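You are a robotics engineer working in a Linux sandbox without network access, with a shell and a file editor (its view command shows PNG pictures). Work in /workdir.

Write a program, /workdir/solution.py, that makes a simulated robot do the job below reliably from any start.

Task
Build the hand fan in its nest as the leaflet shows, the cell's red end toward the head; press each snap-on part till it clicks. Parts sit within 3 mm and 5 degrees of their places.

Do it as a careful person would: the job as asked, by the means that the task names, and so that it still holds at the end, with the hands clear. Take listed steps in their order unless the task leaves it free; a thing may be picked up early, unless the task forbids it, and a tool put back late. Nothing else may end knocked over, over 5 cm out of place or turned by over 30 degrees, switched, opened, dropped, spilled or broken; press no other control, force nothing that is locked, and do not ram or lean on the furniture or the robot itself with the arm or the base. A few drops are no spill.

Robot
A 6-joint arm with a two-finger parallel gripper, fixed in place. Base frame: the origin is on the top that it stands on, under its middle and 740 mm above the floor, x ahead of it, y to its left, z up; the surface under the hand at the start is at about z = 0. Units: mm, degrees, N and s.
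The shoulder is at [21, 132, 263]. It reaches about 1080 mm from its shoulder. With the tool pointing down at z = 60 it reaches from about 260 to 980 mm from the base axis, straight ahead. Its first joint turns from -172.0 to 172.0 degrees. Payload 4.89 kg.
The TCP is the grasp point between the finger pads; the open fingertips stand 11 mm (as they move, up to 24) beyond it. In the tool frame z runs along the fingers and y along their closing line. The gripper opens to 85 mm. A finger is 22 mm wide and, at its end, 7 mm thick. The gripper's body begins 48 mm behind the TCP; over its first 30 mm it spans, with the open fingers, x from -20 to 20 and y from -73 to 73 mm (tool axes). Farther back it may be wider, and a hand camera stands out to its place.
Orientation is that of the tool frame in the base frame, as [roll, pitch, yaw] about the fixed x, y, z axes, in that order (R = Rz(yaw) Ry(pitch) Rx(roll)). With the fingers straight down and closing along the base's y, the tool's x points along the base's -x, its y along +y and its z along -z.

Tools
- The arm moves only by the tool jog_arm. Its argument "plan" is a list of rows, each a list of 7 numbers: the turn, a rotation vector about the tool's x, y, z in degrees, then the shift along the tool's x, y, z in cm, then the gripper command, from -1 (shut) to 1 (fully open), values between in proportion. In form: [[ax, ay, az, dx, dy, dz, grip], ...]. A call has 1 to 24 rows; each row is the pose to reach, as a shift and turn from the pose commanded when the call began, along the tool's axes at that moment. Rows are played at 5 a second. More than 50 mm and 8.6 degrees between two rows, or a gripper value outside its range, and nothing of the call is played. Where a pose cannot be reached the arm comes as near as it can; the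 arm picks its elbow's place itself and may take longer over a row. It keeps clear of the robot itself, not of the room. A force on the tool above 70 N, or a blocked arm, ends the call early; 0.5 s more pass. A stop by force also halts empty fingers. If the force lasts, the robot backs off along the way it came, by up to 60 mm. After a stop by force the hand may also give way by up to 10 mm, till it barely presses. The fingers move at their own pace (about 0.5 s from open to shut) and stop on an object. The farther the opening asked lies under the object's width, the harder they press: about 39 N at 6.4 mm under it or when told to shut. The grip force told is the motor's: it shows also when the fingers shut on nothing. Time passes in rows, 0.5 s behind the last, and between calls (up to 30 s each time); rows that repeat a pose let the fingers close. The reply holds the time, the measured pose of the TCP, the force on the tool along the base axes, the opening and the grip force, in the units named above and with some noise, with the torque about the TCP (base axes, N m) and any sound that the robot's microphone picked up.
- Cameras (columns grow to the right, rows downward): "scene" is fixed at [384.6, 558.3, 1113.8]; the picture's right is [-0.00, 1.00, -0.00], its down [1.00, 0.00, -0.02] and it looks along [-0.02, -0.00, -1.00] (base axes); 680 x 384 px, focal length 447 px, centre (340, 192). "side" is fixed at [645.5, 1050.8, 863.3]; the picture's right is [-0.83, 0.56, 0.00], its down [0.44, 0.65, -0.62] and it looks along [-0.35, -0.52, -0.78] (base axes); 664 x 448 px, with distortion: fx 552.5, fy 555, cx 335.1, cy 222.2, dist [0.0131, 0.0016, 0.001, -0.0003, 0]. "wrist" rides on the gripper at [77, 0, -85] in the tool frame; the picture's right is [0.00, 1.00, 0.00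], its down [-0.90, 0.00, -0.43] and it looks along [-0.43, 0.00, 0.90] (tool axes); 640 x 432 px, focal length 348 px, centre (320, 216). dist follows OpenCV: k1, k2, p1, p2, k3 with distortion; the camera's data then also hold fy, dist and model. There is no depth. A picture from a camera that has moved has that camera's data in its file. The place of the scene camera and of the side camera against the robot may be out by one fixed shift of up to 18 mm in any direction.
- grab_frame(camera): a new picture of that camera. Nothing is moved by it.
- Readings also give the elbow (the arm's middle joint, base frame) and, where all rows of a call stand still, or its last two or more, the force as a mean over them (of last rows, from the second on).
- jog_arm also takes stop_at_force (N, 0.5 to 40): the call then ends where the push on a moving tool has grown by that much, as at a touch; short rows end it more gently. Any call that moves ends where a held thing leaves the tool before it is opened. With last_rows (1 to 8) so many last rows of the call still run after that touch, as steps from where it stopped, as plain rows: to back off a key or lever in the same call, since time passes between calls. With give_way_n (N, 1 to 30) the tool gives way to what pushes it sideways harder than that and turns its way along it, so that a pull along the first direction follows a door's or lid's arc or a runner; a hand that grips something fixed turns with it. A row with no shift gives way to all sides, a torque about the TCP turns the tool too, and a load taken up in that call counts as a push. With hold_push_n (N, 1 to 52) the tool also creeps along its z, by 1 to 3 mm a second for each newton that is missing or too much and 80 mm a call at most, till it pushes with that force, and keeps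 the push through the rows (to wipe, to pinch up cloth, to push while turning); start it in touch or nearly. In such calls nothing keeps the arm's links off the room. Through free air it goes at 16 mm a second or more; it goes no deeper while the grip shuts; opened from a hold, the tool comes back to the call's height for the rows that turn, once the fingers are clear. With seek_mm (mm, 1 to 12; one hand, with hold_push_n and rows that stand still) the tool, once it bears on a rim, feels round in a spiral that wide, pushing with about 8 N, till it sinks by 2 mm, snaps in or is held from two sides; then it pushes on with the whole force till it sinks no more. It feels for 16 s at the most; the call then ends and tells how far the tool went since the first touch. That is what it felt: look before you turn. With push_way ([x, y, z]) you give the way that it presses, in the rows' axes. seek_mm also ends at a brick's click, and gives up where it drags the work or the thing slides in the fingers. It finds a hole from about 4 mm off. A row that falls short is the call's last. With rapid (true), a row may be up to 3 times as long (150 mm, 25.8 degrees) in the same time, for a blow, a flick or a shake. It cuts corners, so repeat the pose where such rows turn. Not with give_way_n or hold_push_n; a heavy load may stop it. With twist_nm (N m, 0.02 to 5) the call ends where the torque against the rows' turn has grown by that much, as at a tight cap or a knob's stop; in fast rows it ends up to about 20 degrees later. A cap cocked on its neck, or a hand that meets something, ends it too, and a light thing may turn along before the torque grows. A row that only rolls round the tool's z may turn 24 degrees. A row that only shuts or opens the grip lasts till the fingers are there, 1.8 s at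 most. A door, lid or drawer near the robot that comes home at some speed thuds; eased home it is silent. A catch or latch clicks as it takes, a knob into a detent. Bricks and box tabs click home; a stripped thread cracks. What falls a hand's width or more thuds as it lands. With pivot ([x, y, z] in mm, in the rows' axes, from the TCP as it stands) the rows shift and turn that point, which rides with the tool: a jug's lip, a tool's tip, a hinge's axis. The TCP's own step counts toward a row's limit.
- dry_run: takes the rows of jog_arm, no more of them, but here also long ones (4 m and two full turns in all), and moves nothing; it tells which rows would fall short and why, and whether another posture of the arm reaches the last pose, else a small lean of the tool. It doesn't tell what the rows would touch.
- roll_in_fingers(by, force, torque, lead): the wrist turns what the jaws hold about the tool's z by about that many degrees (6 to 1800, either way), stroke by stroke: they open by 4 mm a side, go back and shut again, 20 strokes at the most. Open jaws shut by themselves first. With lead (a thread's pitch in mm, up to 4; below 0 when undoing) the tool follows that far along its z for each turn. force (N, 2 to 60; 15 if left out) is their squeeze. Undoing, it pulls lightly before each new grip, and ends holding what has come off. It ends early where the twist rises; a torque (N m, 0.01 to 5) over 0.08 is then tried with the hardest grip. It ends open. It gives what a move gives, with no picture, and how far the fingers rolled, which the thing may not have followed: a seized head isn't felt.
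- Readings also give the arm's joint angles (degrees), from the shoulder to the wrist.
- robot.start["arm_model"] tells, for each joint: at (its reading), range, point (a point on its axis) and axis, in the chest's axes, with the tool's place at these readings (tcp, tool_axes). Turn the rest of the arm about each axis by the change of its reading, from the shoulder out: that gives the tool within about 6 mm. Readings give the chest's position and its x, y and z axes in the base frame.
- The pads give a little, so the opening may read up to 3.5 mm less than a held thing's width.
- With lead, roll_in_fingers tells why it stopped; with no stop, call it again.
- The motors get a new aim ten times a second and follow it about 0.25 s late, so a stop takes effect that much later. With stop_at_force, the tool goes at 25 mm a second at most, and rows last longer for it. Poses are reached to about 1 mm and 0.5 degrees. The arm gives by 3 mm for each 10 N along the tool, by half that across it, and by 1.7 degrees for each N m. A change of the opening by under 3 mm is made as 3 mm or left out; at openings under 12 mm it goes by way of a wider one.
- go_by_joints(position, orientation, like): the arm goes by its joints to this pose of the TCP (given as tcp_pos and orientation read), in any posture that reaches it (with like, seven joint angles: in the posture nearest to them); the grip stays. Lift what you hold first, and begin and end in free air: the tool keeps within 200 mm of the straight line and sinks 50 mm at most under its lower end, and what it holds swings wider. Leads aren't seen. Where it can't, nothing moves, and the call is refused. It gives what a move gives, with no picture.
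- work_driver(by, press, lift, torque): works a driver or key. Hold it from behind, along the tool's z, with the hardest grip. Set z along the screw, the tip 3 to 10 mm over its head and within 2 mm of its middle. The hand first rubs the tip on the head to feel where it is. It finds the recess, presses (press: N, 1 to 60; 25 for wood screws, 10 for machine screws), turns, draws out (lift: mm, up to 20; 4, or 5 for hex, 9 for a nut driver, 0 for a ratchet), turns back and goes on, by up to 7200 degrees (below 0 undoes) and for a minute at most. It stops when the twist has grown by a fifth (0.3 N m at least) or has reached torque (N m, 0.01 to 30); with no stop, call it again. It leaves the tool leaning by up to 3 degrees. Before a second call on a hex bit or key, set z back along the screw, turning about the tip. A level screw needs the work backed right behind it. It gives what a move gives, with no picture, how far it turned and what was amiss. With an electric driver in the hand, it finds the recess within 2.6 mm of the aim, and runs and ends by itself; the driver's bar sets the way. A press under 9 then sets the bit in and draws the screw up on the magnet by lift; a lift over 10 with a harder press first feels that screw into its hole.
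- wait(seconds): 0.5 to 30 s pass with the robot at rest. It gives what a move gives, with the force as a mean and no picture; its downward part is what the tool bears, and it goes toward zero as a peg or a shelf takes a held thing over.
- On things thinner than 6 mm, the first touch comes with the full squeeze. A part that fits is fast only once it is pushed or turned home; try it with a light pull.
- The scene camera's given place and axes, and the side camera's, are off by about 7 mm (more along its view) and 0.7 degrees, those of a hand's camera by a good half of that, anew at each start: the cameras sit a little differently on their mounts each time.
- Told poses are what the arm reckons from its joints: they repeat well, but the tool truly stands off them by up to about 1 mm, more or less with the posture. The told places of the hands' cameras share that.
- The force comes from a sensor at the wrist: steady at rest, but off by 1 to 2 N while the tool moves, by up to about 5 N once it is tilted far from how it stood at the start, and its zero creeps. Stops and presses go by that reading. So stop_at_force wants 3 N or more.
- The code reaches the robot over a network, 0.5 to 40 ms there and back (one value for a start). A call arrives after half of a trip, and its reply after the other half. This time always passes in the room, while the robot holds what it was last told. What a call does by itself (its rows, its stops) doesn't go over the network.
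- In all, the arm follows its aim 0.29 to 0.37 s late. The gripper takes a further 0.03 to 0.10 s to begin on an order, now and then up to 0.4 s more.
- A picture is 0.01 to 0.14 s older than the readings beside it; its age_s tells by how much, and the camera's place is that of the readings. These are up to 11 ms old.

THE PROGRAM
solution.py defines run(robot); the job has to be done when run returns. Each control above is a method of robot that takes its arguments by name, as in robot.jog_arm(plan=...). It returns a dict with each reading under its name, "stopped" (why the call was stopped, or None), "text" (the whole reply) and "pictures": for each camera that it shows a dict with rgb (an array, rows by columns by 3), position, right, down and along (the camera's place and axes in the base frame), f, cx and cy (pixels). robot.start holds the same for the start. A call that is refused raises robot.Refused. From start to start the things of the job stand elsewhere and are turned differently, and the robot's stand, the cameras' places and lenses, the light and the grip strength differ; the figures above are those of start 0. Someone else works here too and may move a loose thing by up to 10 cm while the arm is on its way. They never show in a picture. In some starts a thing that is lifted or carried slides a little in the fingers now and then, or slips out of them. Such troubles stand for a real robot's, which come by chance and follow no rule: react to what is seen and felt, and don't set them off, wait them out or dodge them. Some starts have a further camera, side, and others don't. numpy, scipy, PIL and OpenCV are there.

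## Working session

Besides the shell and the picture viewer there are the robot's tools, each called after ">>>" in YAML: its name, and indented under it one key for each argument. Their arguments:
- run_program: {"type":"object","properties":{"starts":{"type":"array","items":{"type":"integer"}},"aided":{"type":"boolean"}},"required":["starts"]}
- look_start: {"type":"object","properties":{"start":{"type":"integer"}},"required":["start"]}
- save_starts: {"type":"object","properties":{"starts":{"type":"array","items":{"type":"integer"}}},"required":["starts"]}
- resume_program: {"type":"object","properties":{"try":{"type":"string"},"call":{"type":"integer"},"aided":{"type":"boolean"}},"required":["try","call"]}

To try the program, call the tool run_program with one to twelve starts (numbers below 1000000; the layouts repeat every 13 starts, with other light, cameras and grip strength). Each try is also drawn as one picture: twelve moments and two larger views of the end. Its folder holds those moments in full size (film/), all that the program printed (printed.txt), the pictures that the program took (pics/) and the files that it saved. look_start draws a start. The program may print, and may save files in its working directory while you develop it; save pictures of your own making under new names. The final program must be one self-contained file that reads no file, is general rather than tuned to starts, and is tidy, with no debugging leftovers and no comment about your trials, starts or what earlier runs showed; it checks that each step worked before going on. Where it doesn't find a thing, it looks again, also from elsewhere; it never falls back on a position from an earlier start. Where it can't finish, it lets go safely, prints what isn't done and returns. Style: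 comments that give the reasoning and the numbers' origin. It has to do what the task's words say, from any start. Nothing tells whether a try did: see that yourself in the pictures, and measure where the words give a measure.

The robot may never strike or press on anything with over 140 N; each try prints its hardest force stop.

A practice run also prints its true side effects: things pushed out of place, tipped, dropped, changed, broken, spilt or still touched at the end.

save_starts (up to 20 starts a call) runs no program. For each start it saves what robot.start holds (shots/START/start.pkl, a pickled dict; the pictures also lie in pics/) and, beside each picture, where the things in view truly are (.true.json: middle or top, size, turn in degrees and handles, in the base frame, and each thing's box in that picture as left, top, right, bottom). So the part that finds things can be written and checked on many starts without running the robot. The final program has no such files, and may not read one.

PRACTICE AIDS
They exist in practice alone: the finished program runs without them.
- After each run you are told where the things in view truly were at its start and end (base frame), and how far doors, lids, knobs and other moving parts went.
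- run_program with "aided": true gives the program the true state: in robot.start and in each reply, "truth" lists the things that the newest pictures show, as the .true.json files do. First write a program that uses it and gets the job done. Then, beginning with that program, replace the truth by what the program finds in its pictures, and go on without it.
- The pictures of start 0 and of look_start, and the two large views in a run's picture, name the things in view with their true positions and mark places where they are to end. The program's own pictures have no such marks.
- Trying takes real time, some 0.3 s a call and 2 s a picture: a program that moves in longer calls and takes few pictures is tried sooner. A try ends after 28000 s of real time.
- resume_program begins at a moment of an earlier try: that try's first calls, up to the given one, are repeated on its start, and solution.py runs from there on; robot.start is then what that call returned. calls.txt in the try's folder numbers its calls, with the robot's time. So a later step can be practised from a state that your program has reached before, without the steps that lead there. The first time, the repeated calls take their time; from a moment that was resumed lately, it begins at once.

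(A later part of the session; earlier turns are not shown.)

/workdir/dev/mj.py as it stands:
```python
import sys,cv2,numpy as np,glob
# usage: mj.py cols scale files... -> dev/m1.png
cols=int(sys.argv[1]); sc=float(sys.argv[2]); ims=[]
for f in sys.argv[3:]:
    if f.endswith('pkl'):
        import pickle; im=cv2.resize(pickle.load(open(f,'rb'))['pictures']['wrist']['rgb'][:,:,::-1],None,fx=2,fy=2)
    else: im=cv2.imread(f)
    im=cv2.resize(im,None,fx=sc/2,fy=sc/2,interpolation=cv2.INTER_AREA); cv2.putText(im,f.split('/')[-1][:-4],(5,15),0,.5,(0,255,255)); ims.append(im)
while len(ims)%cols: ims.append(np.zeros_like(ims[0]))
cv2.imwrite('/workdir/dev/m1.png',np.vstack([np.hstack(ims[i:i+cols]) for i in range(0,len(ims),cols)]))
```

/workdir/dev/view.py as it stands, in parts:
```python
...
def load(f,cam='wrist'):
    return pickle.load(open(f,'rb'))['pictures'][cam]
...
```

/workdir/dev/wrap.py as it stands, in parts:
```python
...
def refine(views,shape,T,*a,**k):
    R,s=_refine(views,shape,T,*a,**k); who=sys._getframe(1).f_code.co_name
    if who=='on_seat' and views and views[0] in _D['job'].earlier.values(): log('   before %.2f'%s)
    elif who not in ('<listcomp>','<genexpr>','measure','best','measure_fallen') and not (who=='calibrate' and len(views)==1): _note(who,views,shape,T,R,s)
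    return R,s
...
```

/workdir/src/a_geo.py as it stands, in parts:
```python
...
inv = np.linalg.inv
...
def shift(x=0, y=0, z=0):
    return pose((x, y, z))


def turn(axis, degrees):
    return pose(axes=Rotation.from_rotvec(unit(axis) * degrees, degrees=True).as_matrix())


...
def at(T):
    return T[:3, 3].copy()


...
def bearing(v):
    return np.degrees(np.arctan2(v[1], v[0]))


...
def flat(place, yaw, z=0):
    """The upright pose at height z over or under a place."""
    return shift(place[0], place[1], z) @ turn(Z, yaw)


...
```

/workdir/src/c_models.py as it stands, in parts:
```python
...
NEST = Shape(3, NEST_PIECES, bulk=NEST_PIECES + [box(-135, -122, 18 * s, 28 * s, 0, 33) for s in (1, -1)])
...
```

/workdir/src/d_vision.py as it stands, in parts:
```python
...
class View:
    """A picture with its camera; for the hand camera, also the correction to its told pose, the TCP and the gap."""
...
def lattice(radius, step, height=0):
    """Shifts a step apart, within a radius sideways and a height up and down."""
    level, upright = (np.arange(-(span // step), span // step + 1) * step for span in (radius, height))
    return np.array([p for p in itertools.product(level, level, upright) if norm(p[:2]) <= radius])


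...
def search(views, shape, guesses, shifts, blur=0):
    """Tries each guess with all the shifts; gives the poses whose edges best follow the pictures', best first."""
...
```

View /workdir/dev/m1.png

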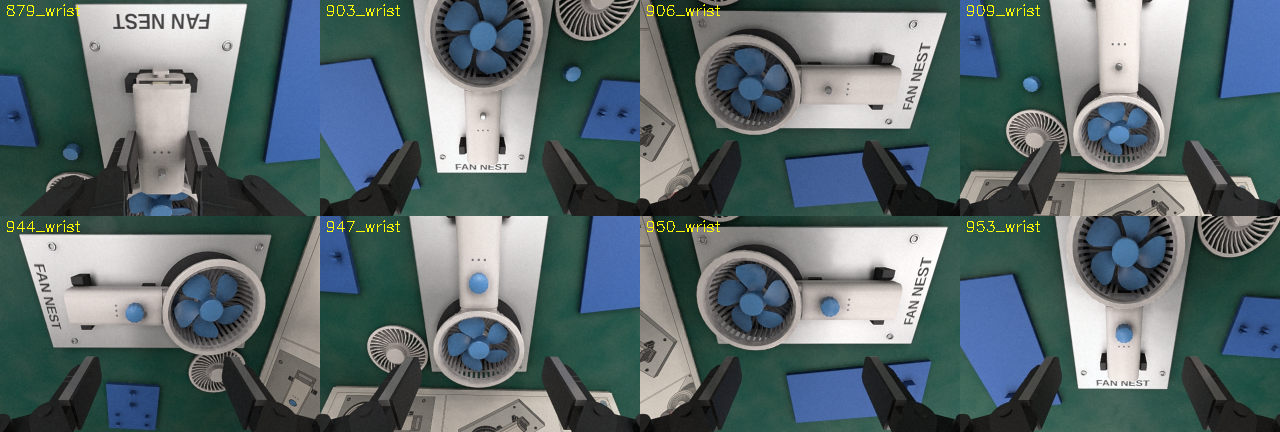

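```bash
cd /workdir; P=runs/061_start204/pics; python3 dev/mj.py 4 1 $P/819_wrist.png $P/836_wrist.png $P/839_wrist.png $P/842_wrist.png $P/857_wrist.png $P/860_wrist.png $P/863_wrist.png $P/867_wrist.png
```

```text
(no output)
```

View /workdir/dev/m1.png

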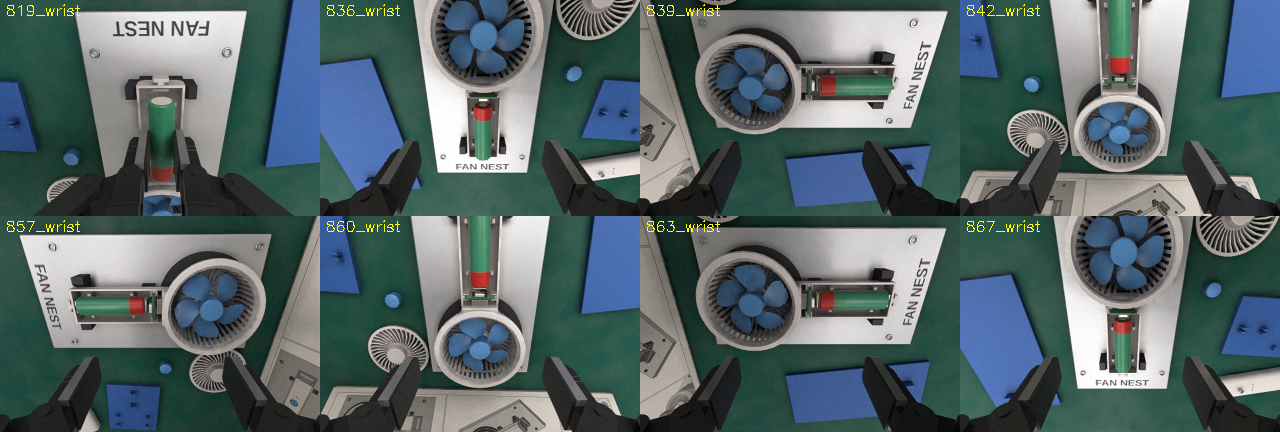

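>>> run_program:
  starts: [206,207,208,209,210,211]

```text
start 206: the program ran to its end; ended at 830 s after 626 calls; force stops 0; side effects: none; picture: runs/062_start206/film.png
truly, at the start (base frame, mm): rear shell middle [586.0, -128.0, 22.0], turned -10.0 degrees; circuit board middle [84.0, -228.0, 3.0], turned -89.0 degrees; fan motor middle [797.0, -166.0, 12.0], turned 121.0 degrees; small rotor middle [797.0, -242.0, 8.0], turned 7.0 degrees; battery cell middle [325.0, -191.0, 15.0], turned 172.0 degrees; handle cover middle [245.0, -220.0, 10.0], turned 1.0 degrees; speed knob middle [412.0, -390.0, 5.0], turned 144.0 degrees; tail loop middle [752.0, -110.0, 12.0], turned 149.0 degrees; front guard middle [301.0, -361.0, 7.0], turned -124.0 degrees; hub cap middle [173.0, -328.0, 5.0], turned 143.0 degrees; cell holder middle [347.0, -194.0, 7.0], turned 172.0 degrees; shell rest middle [669.0, -300.0, 8.0], turned -180.0 degrees
truly, at the end (base frame, mm): rear shell middle [499.0, -332.0, 33.0], turned -180.0 degrees; circuit board middle [498.0, -323.0, 35.0], turned -180.0 degrees; fan motor middle [499.0, -379.0, 29.0], turned -7.0 degrees; small rotor middle [498.0, -379.0, 41.0], turned 94.0 degrees; battery cell middle [499.0, -282.0, 34.0], turned 1.0 degrees; handle cover middle [499.0, -289.0, 45.0], turned -180.0 degrees; speed knob middle [499.0, -309.0, 54.0], turned -125.0 degrees; tail loop middle [498.0, -232.0, 36.0], turned -179.0 degrees; front guard middle [499.0, -379.0, 57.0], turned -34.0 degrees; hub cap middle [499.0, -379.0, 60.0], turned -126.0 degrees; cell holder middle [347.0, -194.0, 7.0], turned 173.0 degrees; shell rest middle [669.0, -300.0, 8.0], turned -180.0 degrees; hand fan leaflet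 middle [565.0, -561.0, 133.0], turned -175.0 degrees
motor: stopped in row 24: the held thing left the tool; the commanded pose is now the measured one
cell: stopped in row 20: the held thing left the tool; the commanded pose is now the measured one
The fan is built.

start 207: the program ran to its end; ended at 928 s after 668 calls; force stops 0; side effects: none; picture: runs/062_start207/film.png
truly, at the start (base frame, mm): rear shell middle [378.0, -368.0, 18.0], turned -74.0 degrees; circuit board middle [753.0, -229.0, 3.0], turned 160.0 degrees; fan motor middle [405.0, 45.0, 12.0], turned 123.0 degrees; small rotor middle [254.0, 110.0, 8.0], turned 128.0 degrees; battery cell middle [657.0, -352.0, 15.0], turned -32.0 degrees; handle cover middle [573.0, -470.0, 10.0], turned -18.0 degrees; speed knob middle [878.0, -423.0, 5.0], turned -33.0 degrees; tail loop middle [207.0, -65.0, 12.0], turned -151.0 degrees; front guard middle [787.0, -516.0, 6.0], turned -164.0 degrees; hub cap middle [497.0, -528.0, 5.0], turned -147.0 degrees; shell rest middle [446.0, -91.0, 8.0], turned -45.0 degrees; cell holder middle [638.0, -340.0, 7.0], turned -32.0 degrees
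truly, at the end (base frame, mm): rear shell middle [589.0, -189.0, 33.0], turned -45.0 degrees; circuit board middle [582.0, -195.0, 35.0], turned -45.0 degrees; fan motor middle [622.0, -155.0, 29.0], turned -12.0 degrees; small rotor middle [622.0, -154.0, 41.0], turned 14.0 degrees; battery cell middle [554.0, -224.0, 33.0], turned -44.0 degrees; handle cover middle [558.0, -219.0, 45.0], turned -45.0 degrees; speed knob middle [572.0, -205.0, 54.0], turned -167.0 degrees; tail loop middle [518.0, -259.0, 35.0], turned -45.0 degrees; front guard middle [622.0, -155.0, 57.0], turned 62.0 degrees; hub cap middle [622.0, -155.0, 60.0], turned 78.0 degrees; shell rest middle [446.0, -91.0, 8.0], turned -45.0 degrees; cell holder middle [638.0, -341.0, 7.0], turned -32.0 degrees; hand fan leaflet middle [796.0, -23.0, 133.0], turned -47.0 degrees
The fan is built.

start 208: the program ran to its end; ended at 763 s after 593 calls; force stops 0; side effects: none; picture: runs/062_start208/film.png
truly, at the start (base frame, mm): rear shell middle [216.0, 358.0, 24.0], turned -29.0 degrees; circuit board middle [422.0, 613.0, 3.0], turned 177.0 degrees; fan motor middle [414.0, 485.0, 12.0], turned 98.0 degrees; small rotor middle [394.0, 196.0, 8.0], turned 158.0 degrees; battery cell middle [303.0, 720.0, 15.0], turned 99.0 degrees; handle cover middle [197.0, 677.0, 10.0], turned 91.0 degrees; speed knob middle [216.0, 937.0, 5.0], turned 101.0 degrees; tail loop middle [325.0, 50.0, 12.0], turned 68.0 degrees; front guard middle [75.0, 749.0, 7.0], turned 120.0 degrees; hub cap middle [202.0, 764.0, 5.0], turned 63.0 degrees; shell rest middle [248.0, 330.0, 8.0], turned 90.0 degrees
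truly, at the end (base frame, mm): rear shell middle [216.0, 500.0, 33.0], turned 90.0 degrees; circuit board middle [225.0, 500.0, 35.0], turned 90.0 degrees; fan motor middle [168.0, 500.0, 29.0], turned 98.0 degrees; small rotor middle [168.0, 500.0, 41.0], turned 118.0 degrees; battery cell middle [265.0, 500.0, 33.0], turned 90.0 degrees; handle cover middle [259.0, 500.0, 45.0], turned 90.0 degrees; speed knob middle [239.0, 500.0, 54.0], turned 101.0 degrees; tail loop middle [315.0, 500.0, 36.0], turned 89.0 degrees; front guard middle [168.0, 500.0, 57.0], turned 120.0 degrees; hub cap middle [168.0, 500.0, 60.0], turned 63.0 degrees; shell rest middle [248.0, 330.0, 8.0], turned 90.0 degrees; hand fan leaflet middle [-30.0, 456.0, 133.0], turned 82.0 degrees; cell holder middle [306.0, 697.0, 7.0], turned 99.0 degrees
The fan is built.

start 209: the program ran to its end; ended at 811 s after 379 calls; force stops 0; side effects: none; picture: runs/062_start209/film.png
truly, at the start (base frame, mm): rear shell middle [405.0, -42.0, 23.0], turned -69.0 degrees; circuit board middle [777.0, -448.0, 3.0], turned 113.0 degrees; fan motor middle [352.0, 98.0, 12.0], turned -170.0 degrees; small rotor middle [198.0, 54.0, 8.0], turned 135.0 degrees; battery cell middle [653.0, -418.0, 15.0], turned -57.0 degrees; handle cover middle [681.0, -296.0, 10.0], turned -121.0 degrees; speed knob middle [839.0, -423.0, 5.0], turned -144.0 degrees; tail loop middle [380.0, -298.0, 12.0], turned -138.0 degrees; front guard middle [425.0, -411.0, 6.0], turned 59.0 degrees; hub cap middle [747.0, -210.0, 5.0], turned -102.0 degrees; cell holder middle [641.0, -399.0, 7.0], turned -57.0 degrees; shell rest middle [404.0, -108.0, 8.0], turned -15.0 degrees
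truly, at the end (base frame, mm): rear shell middle [588.0, -188.0, 34.0], turned -44.0 degrees; circuit board middle [777.0, -448.0, 3.0], turned 113.0 degrees; fan motor middle [352.0, 98.0, 12.0], turned -170.0 degrees; small rotor middle [198.0, 54.0, 8.0], turned 135.0 degrees; battery cell middle [653.0, -418.0, 15.0], turned -57.0 degrees; handle cover middle [681.0, -296.0, 10.0], turned -121.0 degrees; speed knob middle [839.0, -423.0, 5.0], turned -144.0 degrees; tail loop middle [380.0, -298.0, 12.0], turned -138.0 degrees; front guard middle [425.0, -411.0, 6.0], turned 59.0 degrees; hub cap middle [747.0, -210.0, 5.0], turned -102.0 degrees; shell rest middle [404.0, -108.0, 8.0], turned -15.0 degrees; cell holder middle [641.0, -399.0, 7.0], turned -57.0 degrees; hand fan leaflet middle [787.0, 8.0, 133.0], turned -47.0 degrees
shell: the shell is no longer where it was seen
Stopped: the shell is nowhere to be seen. Not fitted: shell, motor, rotor, board, cell, cover, knob, tail, guard, cap.

start 210: the program ran to its end; ended at 1116 s after 719 calls; force stops 0; side effects: none; picture: runs/062_start210/film.png
truly, at the start (base frame, mm): rear shell middle [318.0, 385.0, 23.0], turned -162.0 degrees; circuit board middle [348.0, 723.0, 3.0], turned -71.0 degrees; fan motor middle [475.0, 202.0, 12.0], turned 19.0 degrees; small rotor middle [243.0, 206.0, 8.0], turned 116.0 degrees; battery cell middle [280.0, 683.0, 15.0], turned 90.0 degrees; handle cover middle [176.0, 667.0, 10.0], turned -77.0 degrees; speed knob middle [93.0, 616.0, 5.0], turned -37.0 degrees; tail loop middle [125.0, 187.0, 12.0], turned -83.0 degrees; front guard middle [40.0, 772.0, 7.0], turned -161.0 degrees; hub cap middle [186.0, 802.0, 5.0], turned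 7.0 degrees; cell holder middle [280.0, 660.0, 7.0], turned 90.0 degrees; shell rest middle [199.0, 330.0, 8.0], turned 90.0 degrees; hand fan leaflet middle [-62.0, 453.0, 133.0], turned 84.0 degrees
truly, at the end (base frame, mm): rear shell middle [167.0, 500.0, 33.0], turned 90.0 degrees; circuit board middle [176.0, 500.0, 35.0], turned 90.0 degrees; fan motor middle [120.0, 500.0, 29.0], turned -11.0 degrees; small rotor middle [121.0, 500.0, 41.0], turned -68.0 degrees; battery cell middle [217.0, 500.0, 34.0], turned 90.0 degrees; handle cover middle [211.0, 500.0, 45.0], turned 90.0 degrees; speed knob middle [191.0, 500.0, 54.0], turned -37.0 degrees; tail loop middle [267.0, 500.0, 36.0], turned 90.0 degrees; front guard middle [120.0, 500.0, 57.0], turned -162.0 degrees; hub cap middle [120.0, 500.0, 60.0], turned 3.0 degrees; hand fan leaflet middle [-62.0, 453.0, 133.0], turned 84.0 degrees; shell rest middle [199.0, 330.0, 8.0], turned 90.0 degrees; cell holder middle [280.0, 660.0, 7.0], turned 90.0 degrees
rotor: stopped in row 1: the held thing left the tool; the commanded pose is now the measured one
board: the board lies the other way round
tail: stopped in row 3: the held thing left the tool; the commanded pose is now the measured one
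The fan is built.

start 211: the program ran to its end; ended at 1014 s after 713 calls; force stops 0; side effects: none; picture: runs/062_start211/film.png
truly, at the start (base frame, mm): rear shell middle [249.0, -405.0, 26.0], turned -40.0 degrees; circuit board middle [172.0, -837.0, 3.0], turned -90.0 degrees; fan motor middle [323.0, -218.0, 12.0], turned 59.0 degrees; small rotor middle [274.0, -110.0, 8.0], turned 131.0 degrees; battery cell middle [171.0, -677.0, 15.0], turned -104.0 degrees; handle cover middle [332.0, -647.0, 10.0], turned 74.0 degrees; speed knob middle [434.0, -714.0, 5.0], turned -39.0 degrees; tail loop middle [190.0, -144.0, 12.0], turned -155.0 degrees; front guard middle [372.0, -800.0, 6.0], turned 98.0 degrees; hub cap middle [273.0, -831.0, 5.0], turned -145.0 degrees; shell rest middle [301.0, -330.0, 8.0], turned -90.0 degrees; cell holder middle [177.0, -655.0, 7.0], turned -104.0 degrees
truly, at the end (base frame, mm): rear shell middle [332.0, -500.0, 33.0], turned -90.0 degrees; circuit board middle [324.0, -500.0, 35.0], turned -90.0 degrees; fan motor middle [380.0, -500.0, 29.0], turned -122.0 degrees; small rotor middle [381.0, -499.0, 41.0], turned -32.0 degrees; battery cell middle [283.0, -500.0, 34.0], turned -90.0 degrees; handle cover middle [289.0, -500.0, 45.0], turned -90.0 degrees; speed knob middle [309.0, -500.0, 54.0], turned 142.0 degrees; tail loop middle [233.0, -500.0, 35.0], turned -91.0 degrees; front guard middle [380.0, -500.0, 57.0], turned -82.0 degrees; hub cap middle [380.0, -500.0, 60.0], turned 34.0 degrees; shell rest middle [301.0, -330.0, 8.0], turned -90.0 degrees; hand fan leaflet middle [560.0, -440.0, 133.0], turned -84.0 degrees; cell holder middle [177.0, -655.0, 7.0], turned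 -104.0 degrees
shell: the shell has slid in the fingers
rotor: stopped in row 16: the held thing left the tool; the commanded pose is now the measured one
The fan is built.
```

```bash
cd /workdir; cat runs/062_start209/calls.txt | cut -c1-170 | sed -n '1,140p'; ls runs/062_start209/pics | grep png | tr '\n' ' '; cat dev/wrap.py; cat dev/res.py; cat dev/fake.py
```

```text
1 0.9 s jog_arm
2 4.5 s dry_run
3 7.2 s jog_arm
4 7.2 s grab_frame
5 8.6 s dry_run
6 11.0 s jog_arm
7 11.0 s grab_frame
8 11.1 s dry_run
9 15.0 s jog_arm
10 15.0 s grab_frame
11 15.1 s dry_run
12 20.4 s jog_arm
13 21.9 s jog_arm
14 21.9 s grab_frame
15 22.0 s dry_run
16 27.2 s jog_arm
17 30.9 s jog_arm
18 30.9 s grab_frame
19 33.5 s dry_run
20 35.8 s jog_arm
21 35.8 s grab_frame
22 35.9 s dry_run
23 38.6 s jog_arm
24 38.6 s grab_frame
25 38.7 s dry_run
26 42.7 s jog_arm
27 42.7 s grab_frame
28 42.9 s dry_run
29 47.7 s jog_arm
30 47.7 s grab_frame
31 47.9 s dry_run
32 52.3 s jog_arm
33 52.3 s grab_frame
34 52.4 s dry_run
35 56.7 s jog_arm
36 56.7 s grab_frame
37 56.8 s dry_run
38 58.7 s jog_arm
39 58.7 s grab_frame
40 58.8 s dry_run
41 64.2 s jog_arm
42 67.8 s jog_arm
43 67.9 s grab_frame
44 68.0 s dry_run
45 70.8 s jog_arm
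46 70.8 s grab_frame
47 87.8 s dry_run
48 92.5 s jog_arm
49 92.5 s grab_frame
50 93.8 s jog_arm
51 96.2 s jog_arm
52 96.2 s grab_frame
53 98.2 s jog_arm
54 99.3 s jog_arm
55 99.4 s dry_run
56 104.7 s jog_arm
57 104.7 s grab_frame
58 105.6 s jog_arm
59 106.5 s jog_arm
60 107.3 s jog_arm
61 108.2 s jog_arm
62 109.0 s jog_arm
63 109.9 s jog_arm
64 110.8 s jog_arm
65 111.6 s jog_arm
66 112.5 s jog_arm
67 113.3 s jog_arm
68 114.2 s jog_arm
69 115.0 s jog_arm
70 115.9 s jog_arm
71 116.8 s jog_arm
72 117.8 s jog_arm
73 119.1 s jog_arm
74 119.2 s dry_run
75 124.6 s jog_arm
76 128.3 s jog_arm
77 128.3 s grab_frame
78 128.4 s dry_run
79 132.2 s jog_arm
80 132.2 s grab_frame
81 132.3 s dry_run
82 136.2 s jog_arm
83 136.2 s grab_frame
84 136.2 s dry_run
85 140.1 s jog_arm
86 140.1 s grab_frame
87 140.5 s dry_run
88 142.2 s jog_arm
89 142.2 s grab_frame
90 142.2 s dry_run
91 146.1 s jog_arm
92 146.1 s grab_frame
93 146.2 s dry_run
94 150.1 s jog_arm
95 150.1 s grab_frame
96 150.1 s dry_run
97 154.0 s jog_arm
98 154.0 s grab_frame
99 184.0 s dry_run
100 189.3 s jog_arm
101 189.3 s grab_frame
102 189.4 s dry_run
103 193.2 s jog_arm
104 193.2 s grab_frame
105 193.4 s dry_run
106 198.6 s jog_arm
107 200.1 s jog_arm
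108 200.1 s grab_frame
109 201.2 s dry_run
110 203.5 s jog_arm
111 203.5 s grab_frame
112 203.6 s dry_run
113 206.2 s jog_arm
114 206.2 s grab_frame
115 206.3 s dry_run
116 210.2 s jog_arm
117 210.2 s grab_frame
118 210.3 s dry_run
119 214.2 s jog_arm
120 214.2 s grab_frame
121 214.3 s dry_run
122 219.6 s jog_arm
123 223.2 s jog_arm
124 223.2 s grab_frame
125 223.3 s dry_run
126 225.2 s jog_arm
127 225.2 s grab_frame
128 225.3 s dry_run
129 229.8 s jog_arm
130 229.8 s grab_frame
131 229.9 s dry_run
132 233.1 s jog_arm
133 233.1 s grab_frame
134 241.8 s dry_run
135 246.1 s jog_arm
136 246.1 s grab_frame
137 246.2 s dry_run
138 250.1 s jog_arm
139 250.1 s grab_frame
140 250.2 s dry_run
000_scene.png 000_side.png 000_wrist.png 005_wrist.png 008_wrist.png 012_wrist.png 017_wrist.png 022_wrist.png 026_wrist.png 030_wrist.png 033_wrist.png 037_wrist.png 040_wrist.png 044_wrist.png 047_wrist.png 052_wrist.png 056_wrist.png 060_wrist.png 064_wrist.png 071_wrist.png 094_wrist.png 098_wrist.png 101_wrist.png 105_wrist.png 108_wrist.png 111_wrist.png 115_wrist.png 118_wrist.png 122_wrist.png 125_wrist.png 130_wrist.png 133_wrist.png 136_wrist.png 140_wrist.png 143_wrist.png 148_wrist.png 151_wrist.png 154_wrist.png 157_wrist.png 161_wrist.png 164_wrist.png 169_wrist.png 173_wrist.png 178_wrist.png 181_wrist.png 185_wrist.png 190_wrist.png 195_wrist.png 198_wrist.png 203_wrist.png 207_wrist.png 212_wrist.png 215_wrist.png 218_wrist.png 221_wrist.png 225_wrist.png 228_wrist.png 231_wrist.png 234_wrist.png 237_wrist.png 241_wrist.png 245_wrist.png 248_wrist.png 251_wrist.png 254_wrist.png 257_wrist.png 262_wrist.png 266_wrist.png 269_wrist.png 272_wrist.png 276_wrist.png 279_wrist.png 282_wrist.png 285_wrist.png 288_wrist.png 292_wrist.png 295_wrist.png 299_wrist.png 302_wrist.png 305_wrist.png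 308_wrist.png 312_wrist.png 316_wrist.png 319_wrist.png 322_wrist.png 325_wrist.png 329_wrist.png 332_wrist.png 336_wrist.png 340_wrist.png 345_wrist.png 348_wrist.png 352_wrist.png 356_wrist.png 361_wrist.png 364_wrist.png 368_wrist.png 372_wrist.png 377_wrist.png 380_wrist.png 383_wrist.png 386_wrist.png 389_wrist.png 392_wrist.png 395_wrist.png 398_wrist.png 401_wrist.png 406_wrist.png 409_wrist.png 412_wrist.png 415_wrist.png 418_wrist.png 421_wrist.png 
# ================= dev wrapper
import pickle,time as _time,traceback,sys
np.set_printoptions(suppress=True,precision=2,linewidth=200)
import builtins
_LOG=open('log.txt','w')
def log(*a): builtins.print(*a,file=_LOG,flush=True)
def print(*a): builtins.print(*a); log('>>>',*a)
_D=dict(n=0,job=None,calls=0,truth={},W=None)
def _desc(T): return '%s yaw %.1f tilt %s'%(at(T),bearing(T[:3,0]),six_of(inv(flat(at(T),bearing(T[:3,0])))@T)[3:5])
def _flush(v):
    im=cv2.resize(v.rgb.astype(np.uint8),None,fx=2,fy=2,interpolation=cv2.INTER_CUBIC)
    for s,P in list(v.items.values())[-14:]:
        _,u,n=v.outline(s,P)
        if len(u):
            for p,d in zip(u,v.nearest_edges(u,n,1.5)):
                cv2.circle(im,tuple(np.round(((p+.5)*2-.5)*8).astype(int)),8,(255,0,255) if abs(d)<1 else (255,200,0),-1,cv2.LINE_AA,3)
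    cv2.imwrite(v.name+'.jpg',im[:,:,::-1],[1,85])
def _tr(r):
    t=r.get('truth') or []
    return {x['name'].split()[-1].replace('loop','tail'):x for x in (t['things'] if isinstance(t,dict) else t)}
class _Robot:
    def __init__(s,r): s.r=r; s.start=r.start; s.Refused=r.Refused
    def __getattr__(s,k):
        def f(**kw):
            _D['calls']+=1; r=getattr(s.r,k)(**kw)
            if k=='grab_frame': _D['last']=r
            if k=='dry_run' and 'fall short' in r['text']: log('   dry',r['text'][:150].replace('\n',' '))
            if k=='jog_arm' and (r['stopped'] and 'as was asked' not in r['stopped'] or r.get('heard') not in (None,'snap')): log('   #%d'%_D['calls'],'STOP',r['stopped'],'HEARD',r.get('heard'),'F',r['wrist_force'],'gap',r['finger_gap'],'tcp',r['tcp_pos'])
            return r
        return f
_look0=Surveyor.look
def _look(self):
    v=_look0(self); r=dict(_D['last']); r['finger_gap']=self.arm.gap; r['mount']=self.mount; r['tcp']=self.arm.pose; _D['n']+=1
    f=sys._getframe(1)
    while f.f_code.co_name in('view_from','<listcomp>','<dictcomp>','views_round','watch_nest'): f=f.f_back
    v.name='%03d_%s_%s'%(_D['n'],f.f_code.co_name,_D.get('part','')); v.items={}; r['things']={k:T for k,(s,T) in self.room.things.items()}
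    r['load'],r['held'],r['call']=getattr(self,'load',None),getattr(self,'held',None),_D['calls']
    pickle.dump(r,open(v.name+'.pkl','wb')); t=_tr(r); _D['truth'].update(t)
    if r['load'] in t:
        x=t[r['load']]; log('   truth in hand',apply(inv(v.hand),x['centre']),'yaw %.0f'%((x['yaw']-bearing(v.hand[:3,0]))%360),'tilt',x.get('tilt'))
    return v
Surveyor.look=_look
_refine=refine
def _name(shape):
    return next((k for k,v in globals().items() if v is shape and k.isupper()),'FAN')
def _note(who,views,shape,T,R,s,extra=''):
    log('   fit',who,_name(shape),[getattr(v,'name','')[:3] for v in views],_desc(R),'moved',six_of(inv(T)@R),'sup %.2f'%s,extra)
    for v in views:
        if hasattr(v,'items'): v.items[_name(shape)]=(shape,R); _flush(v)
def refine(views,shape,T,*a,**k):
    R,s=_refine(views,shape,T,*a,**k); who=sys._getframe(1).f_code.co_name
    if who=='on_seat' and views and views[0] in _D['job'].earlier.values(): log('   before %.2f'%s)
    elif who not in ('<listcomp>','<genexpr>','measure','best','measure_fallen') and not (who=='calibrate' and len(views)==1): _note(who,views,shape,T,R,s)
    return R,s
_measure=measure
def measure(views,look,T,*a):
    R,s=_measure(views,look,T,*a); who=sys._getframe(1).f_code.co_name
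    if who=='sight': _note(who,views,look.shape,T,R,s,'tint %.2f'%views[0].tint(coloured(look,R),look.colour) if look.colour else '')
    return R,s
def _trace(cls,name,before=None,after=None):
    f=getattr(cls,name)
    def g(self,*a,**k):
        if before: before(self,*a)
        r=f(self,*a,**k)
        if after: after(self,r,*a)
        return r
    setattr(cls,name,g)
def _inst(self,n):
    _D['part']=n; log('==',n,'call',_D['calls'],'t',self.arm.reading['time'],'MB',__import__('resource').getrusage(0).ru_maxrss//1024)
    pickle.dump(dict(mount=self.mount,things={k:T for k,(s,T) in self.room.things.items()},loose=self.loose,stations=self.stations,call=_D['calls']),open(f'state_{n}.pk','wb'))
_trace(Builder,'install',_inst)
_trace(Builder,'__init__',None,lambda s,r,*a:_D.update(job=s))
_trace(Builder,'aim',None,lambda s,W,*a:_D.update(W=W))
_trace(Builder,'push_home',lambda s,n:(log('  push_home'),_D.update(W=s.room['fan']@PARTS[n].seat@grip_at(PARTS[n].x,PARTS[n].top,0,180).tool)))
def _press0(s,W,*a): _D['steps']=[]; _D['PW']=W
def _call1(s,r,*a):
    if _D.get('steps') is not None:
        j=_D['job']; R=j.room['fan' if 'fan' in j.room.things else 'nest'][:3,:3]; d=(at(s.pose)-at(_D['W']))@R; F=s.force@R
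        _D['steps'].append((F[2],'%.1f(%.1f,%.1f)'%(d[2],d[0],d[1])+('F%.0f,%.0f,%.0f'%(F[2],F[0],F[1]) if F[2]>2.5 else '')))
def _ease0(s):
    S=_D.get('steps')
    if S:
        k=next((i for i,x in enumerate(S) if x[0]>2.5),len(S)); S=[x[1] for x in S[max(0,k-1):]]
        log('  press',' '.join(S if len(S)<9 else S[:5]+['..']+S[-3:]),'CLICK'*s.clicked,'gap',s.gap)
    _D['steps']=None
def _letgo0(s):
    n=s.load
    if s.arm.clicked and 0:
        s.arm.ease(); v=s.look(); sh=LOOKS[n].shape
        T,a=_refine([v],sh,v.hand@s.held,(1.5,.5,.15,.3,.5,1),(5,3,2,1.5),v.hand@shift(z=20)); v.hide(sh,T)
        S,b=_refine([v],*s.room.things['fan'],(1.5,1.5,.7,.5,.5,1),(5,3,2,1.5)); v.items.update(a=(sh,T),b=(s.room.things['fan'][0],S)); _flush(v)
        log('  BIAS',n,apply(inv(S@PARTS[n].seat),at(T)),'fan moved',six_of(inv(s.room['fan'])@S)[:3],'%.2f %.2f'%(a,b))
_trace(Builder,'press',_press0); _trace(Arm,'call',None,_call1); _trace(Handler,'let_go',_letgo0)
_trace(Arm,'ease',_ease0)
_trace(Surveyor,"check_neighbours",lambda s,*a:_D.update(nb={k:T for k,(_,T) in s.room.things.items()}),lambda s,r,*a:[log("   neighbour",k,six_of(inv(T)@s.room[k])) for k,T in _D["nb"].items() if apart(T,s.room[k])[0]>2])
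_trace(Handler,'take',None,lambda s,r,n,g:log('  take',n,r,r and 'lean %.0f w %.0f'%(slope(-s.arm.goal[:3,2]),s.width),'gap',s.arm.gap,'call',_D['calls']))
_trace(Handler,'put_aside',None,lambda s,r,*a:log('  put aside',at(s.arm.goal)))
_trace(Surveyor,'find_all',None,lambda s,r,ns,v:log('  find_all missing',[n for n in ns if n not in s.room.things]))
_trace(Builder,'on_seat',None,lambda s,r,n:r and log('  on seat',n))
_mf=measure_fallen
def measure_fallen(views,masks,look,*a):
    t=_time.process_time(); T,s=_mf(views,masks,look,*a); C=apply(T,look.shape.corners); n=_name(look.shape).lower(); x=_D['truth'].get(n,{})
    log('  FALLEN',n,[v.name[:3] for v in views],'at',((C.min(0)+C.max(0))/2).round(1),'tilt %.0f'%np.degrees(np.arccos(np.clip(T[2,2],-1,1))),'sup %.2f'%s,'true',x.get('centre'),x.get('tilt'),'%.0fs'%(_time.process_time()-t))
    for v in views: v.items[n]=(look.shape,T); _flush(v)
    return T,s
_run=run
def run(robot):
    t=_time.process_time()
    try: _run(_Robot(robot))
    except Exception: log(traceback.format_exc()); print('CRASH',traceback.format_exc()[-200:])
    j=_D['job']; log('mount',six_of(j.mount),'time',j.arm.reading['time'],'cpu %.0f'%(_time.process_time()-t),'pictures',_D['n'],'calls',_D['calls'])
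    pickle.dump(dict(mount=j.mount,things={k:T for k,(s,T) in j.room.things.items()}),open('final.pkl','wb'))
_trace(Handler,'shove',None,lambda s,r,n:log('  SHOVE',n,'from',s.failed and at(s.failed[-1]),'to',at(s.arm.pose),'lean %.0f'%slope(-s.arm.goal[:3,2]),'F',s.arm.force))

# ---- resume harness
def resumed(robot,state,start):
    s=pickle.load(open(state,'rb')); s0=pickle.load(open(f'/workdir/shots/{start}/start.pkl','rb'))
    r=_Robot(robot); now=dict(robot.start)
    r.start={**s0,**{k:v for k,v in now.items() if k not in('pictures','arm_model')}}
    b=Builder(r); b.mount=s['mount']; b.loose=list(s['loose'])
    shapes={**{k:l.shape for k,l in LOOKS.items()},'nest':NEST,'leaflet':LEAFLET,'stand':STAND}
    fan=SHELL
    for n,p in PARTS.items():
        if n!='shell' and n not in b.loose: fan=fan.plus(BOARD_TOP if n=='board' else LOOKS[n].shape,p.seat)
    shapes['fan']=fan
    b.room.things={k:(shapes[k],T) for k,T in s['things'].items()}
    b.stations=s['stations']; b.earlier=b.watch_nest()
    return b
def old_views(b,pattern):
    import glob
    for f in glob.glob(pattern):
        r=pickle.load(open(f,'rb')); v=View(r['pictures']['wrist'],r['mount'],at(r['tcp']),r['finger_gap'])
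        n=min(b.stations,key=lambda s:sum(apart(s[1],v.hand)))[0]; b.earlier[n]=v
def refuse(b,n):
    take=b.take; c=[n]
    def t(name,grips): return False if c[0]>0 else take(name,grips)
    sh=b.shove
    def s(name): c[0]-=1; sh(name)
    b.take,b.shove=t,s
exec(open('/workdir/dev/dv.py').read())
class Fake:
    class Refused(Exception): pass
    def __init__(s,start): s.start=pickle.load(open(f'/workdir/shots/{start}/start.pkl','rb'))
    def dry_run(s,plan): return dict(text='')
def builder(f,start):
    r=pickle.load(open(f,'rb')); b=Builder(Fake(start))
    shapes={**{k:l.shape for k,l in LOOKS.items()},'nest':NEST,'leaflet':LEAFLET,'stand':STAND,'fan':SHELL}
    b.room.things={k:(shapes[k],T) for k,T in r['things'].items()}; b.r=r; return b
```

View /workdir/runs/062_start209/film.png

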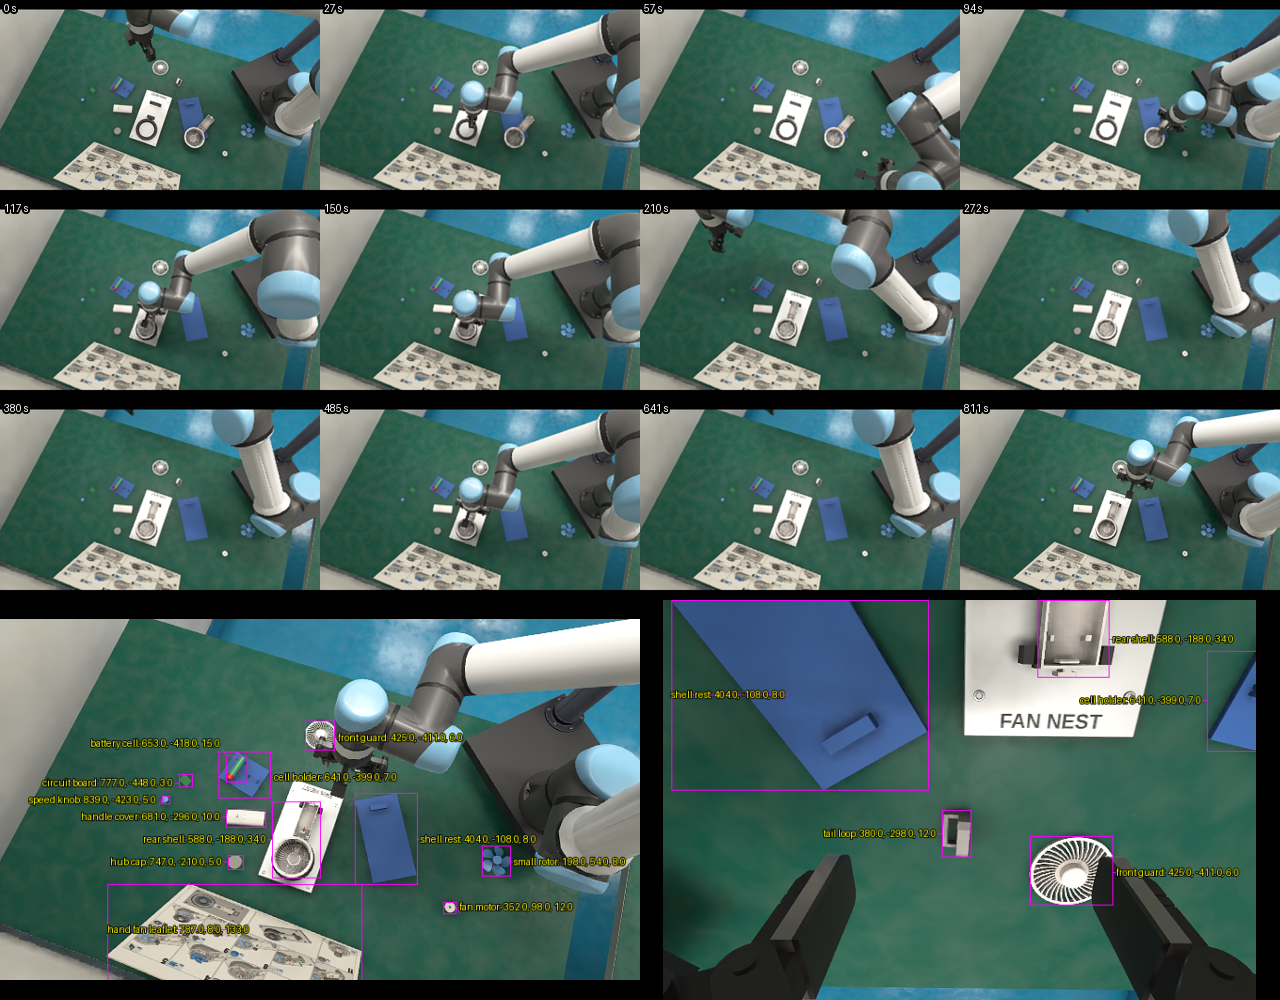

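```bash
cd /workdir; P=runs/062_start209/pics; python3 dev/mj.py 2 2 $P/071_wrist.png $P/094_wrist.png $P/098_wrist.png $P/101_wrist.png $P/105_wrist.png $P/064_wrist.png; cat $P/094_wrist.json
```

```text
{"position": [617.7, -227.6, 200.0], "right": [-0.7146, -0.6996, -0.0022], "down": [-0.6317, 0.644, 0.4315], "along": [-0.3005, 0.3097, -0.9022], "f": 347.6, "cx": 320.0, "cy": 216.0, "age_s": 0.027}
```

View /workdir/dev/m1.png

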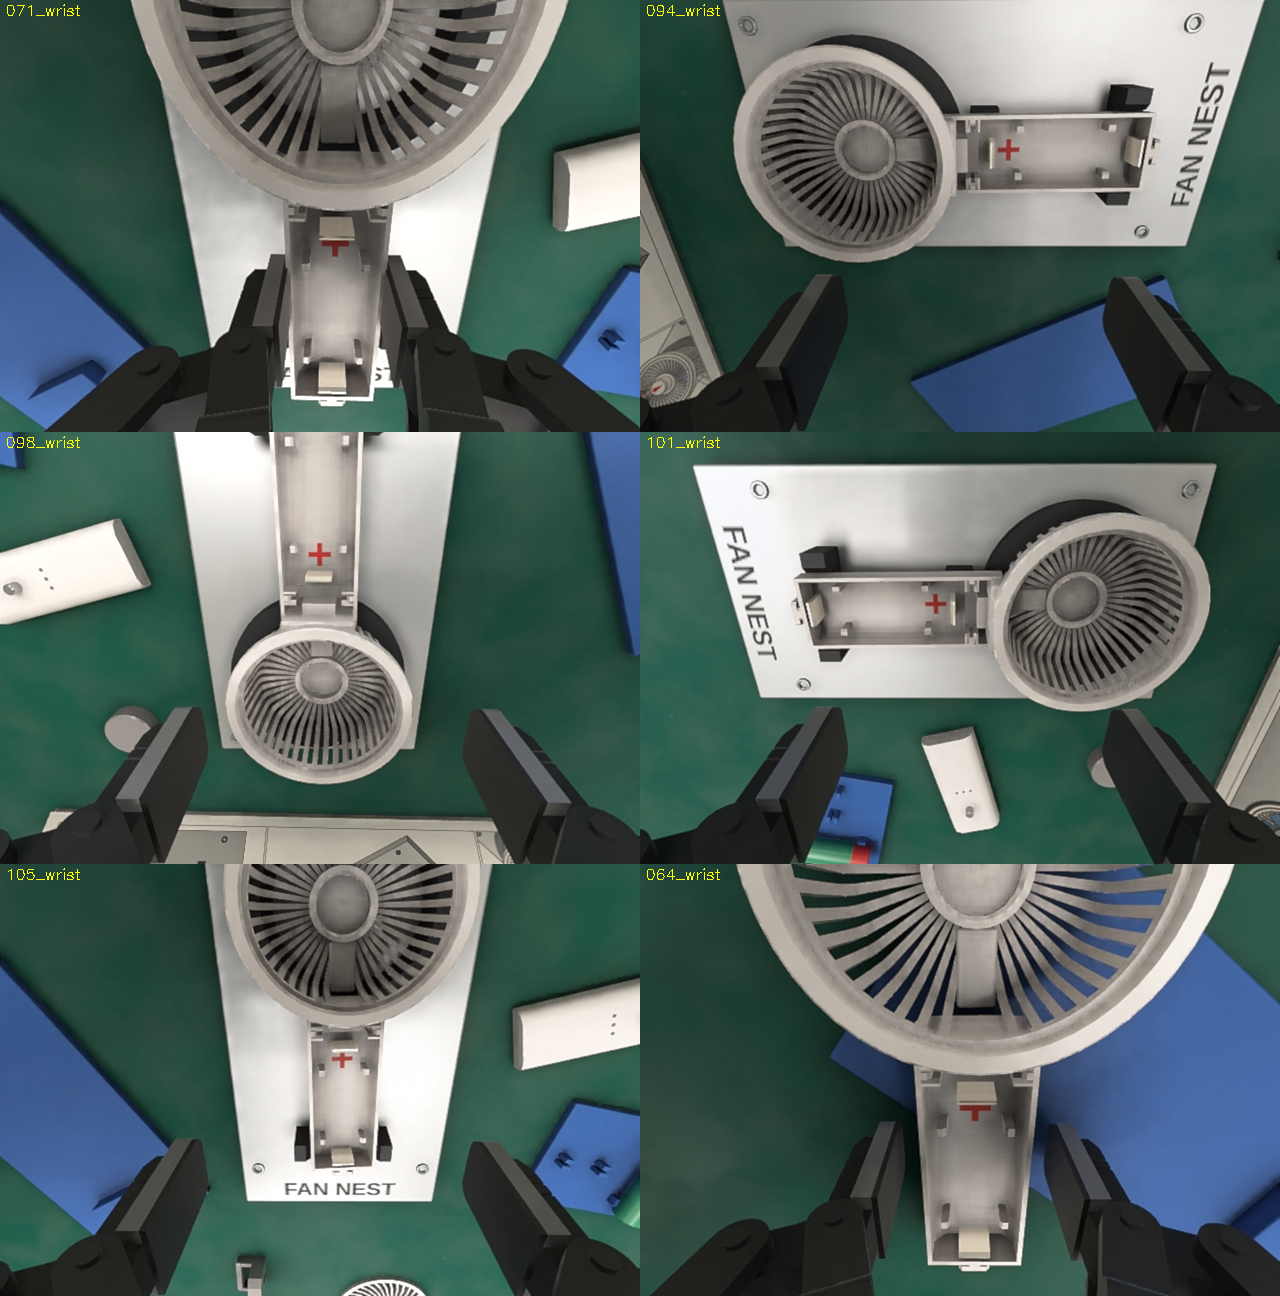

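```bash
cd /workdir; cat dev/dv.py | head -60; cat > dev/off.py <<'E'
# offline views from a clean run's pics
exec(open('/workdir/dev/fake.py').read())
import json
def pic(run,n):
    d=json.load(open(f'/workdir/runs/{run}/pics/{n:03d}_wrist.json')); d['rgb']=cv2.imread(f'/workdir/runs/{run}/pics/{n:03d}_wrist.png')[:,:,::-1].copy(); return d
def OV(run,n,mount=np.eye(4),gap=85):
    v=View(pic(run,n),mount,None,gap); v.n=n; return v
def ocal(run,ns,N):
    views=[OV(run,n) for n in ns]
    N=search(views[:1],NEST,[N@turn(Z,d) for d in range(-6,7,2)],lattice(50,1.5))[0]; N,s=refine(views[:1],NEST,N,(5,5,4,0,0,3)); N=flat(at(N),bearing(N[:3,0]))
    guesses=[shift(z=z)@N for z in range(-18,19,3)]
    rough=[search([view],NEST,guesses,lattice(24,1))[0] for view in views]
    seen=[refine([view],NEST,T,(5,5,5,0.5,0.5,3),(5,3,2))[0] for view,T in zip(views,rough)]
    N,support=refine(views,NEST,N,(5,5,0,0,0,3),(2,3,2,1.5),None,(4,4,7,0.5,0.5,0.5),seen)
    return N,inv(views[0].told)@views[0].camera,views,support
E
```

```text
import sys,glob,pickle,os
import numpy as np
np.set_printoptions(suppress=True,precision=2,linewidth=200)
_src=''.join(open(f).read() for f in sorted(glob.glob('/workdir/src/[a-z]_*.py')))
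exec(_src)
M12=nudge(np.array([-0.07,-1.48,0.16,0,0.085,-0.37]))
def V(f,mount=None):
    r=pickle.load(open(f,'rb')); v=View(r['pictures']['wrist'],r['mount'] if mount is None else mount,at(r['tcp']) if 'tcp' in r else None,r.get('finger_gap',85)); v.name=f.split('/')[-1][:-4]; v.r=r; return v
def VS(pat,mount=None): return [V(f,mount) for f in sorted(glob.glob(pat))]
def draw(v,items,half=None,scale=2,gamma=1.0,label=''):
    O=[v.outline(s,T) for s,T in items]
    if half:
        u=np.vstack([o[1] for o in O]); c=np.round((u.max(0)+u.min(0))/2) if len(u) else np.array([320.,216]); o0=c-half
        im=cv2.getRectSubPix(v.rgb,(2*half,2*half),tuple(map(float,c-.5)))
    else: o0=np.zeros(2); im=v.rgb
    im=cv2.resize((255*(im/255)**gamma).astype(np.uint8),None,fx=scale,fy=scale,interpolation=cv2.INTER_CUBIC)
    for P,u,n in O:
        if not len(u): continue
        off=v.nearest_edges(u,n,1.5)
        for a,d in zip(u,off):
            cv2.circle(im,tuple(np.round(((a-o0+.5)*scale-.5)*8).astype(int)),8,(255,0,255) if abs(d)<1 else (255,200,0),-1,cv2.LINE_AA,3)
    cv2.putText(im,getattr(v,'name','')+' '+label,(5,15),0,0.5,(255,255,0)); return im
def sheet(ims,out,cols):
    h=max(i.shape[0] for i in ims); w=max(i.shape[1] for i in ims)
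    ims=[np.pad(i,((0,h-i.shape[0]),(0,w-i.shape[1]),(0,0))) for i in ims]
    while len(ims)%cols: ims.append(np.zeros_like(ims[0]))
    cv2.imwrite(out,np.vstack([np.hstack(ims[i:i+cols]) for i in range(0,len(ims),cols)])[:,:,::-1])
def overlay(views,shape,T,out='/workdir/dev/m1.png',half=None,scale=2,cols=4,gamma=1.0):
    sheet([draw(v,[(shape,T)],half,scale,gamma) for v in views],out,cols)
def cost(views,shape,T):
    c=[]
    for v in views:
        P,u,n=v.outline(shape,T)
        if len(P): d=np.nan_to_num(v.nearest_edges(u,n,2.5),nan=3); c.append(np.log(1+(d/0.5)**2))
    return np.concatenate(c).mean()
def tune(views,make,par,T,freedom,keys=None,steps=(0.8,0.4,0.2,0.1),mf=(0,)*6):
    par=dict(par)
    for st in steps:
        for it in range(2):
            T,sup=refine(views,make(**par),T,freedom,(3,2),None,mf); best=cost(views,make(**par),T)
            for k in keys or par:
                for sg in (1,-1):
                    while True:
                        p={**par,k:round(par[k]+sg*st,3)}
                        try: c=cost(views,make(**p),T)
                        except Exception: break
                        if c<best-1e-4: best,par=c,p
                        else: break
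    T,sup=refine(views,make(**par),T,freedom,(2,1.5),None,mf)
    print(par,'pose',six_of(T),'support %.2f cost %.3f'%(sup,best)); return par,T
def desc(T): return '%s yaw %.1f tilt %s'%(at(T),bearing(T[:3,0]),six_of(inv(flat(at(T),bearing(T[:3,0])))@T)[3:5])
def calib(vs,shape,T,fr=(5,5,0,0,0,5),rad=12,yaws=(0,)):
    seen=[]
    for v in vs:
        S=search(v,shape,[T@turn(Z,a) for a in yaws],rad,.5)[0]; S,s=refine([v],shape,S,fr); seen.append(S)
    T,s=refine(vs,shape,T,fr,(2,3,2,1.5),None,(4,4,3,.5,.5,.5),seen)
    m=inv(vs[0].told)@vs[0].camera; print('calib',desc(T),'support %.2f'%s,'mount',six_of(m)); return T,m
```

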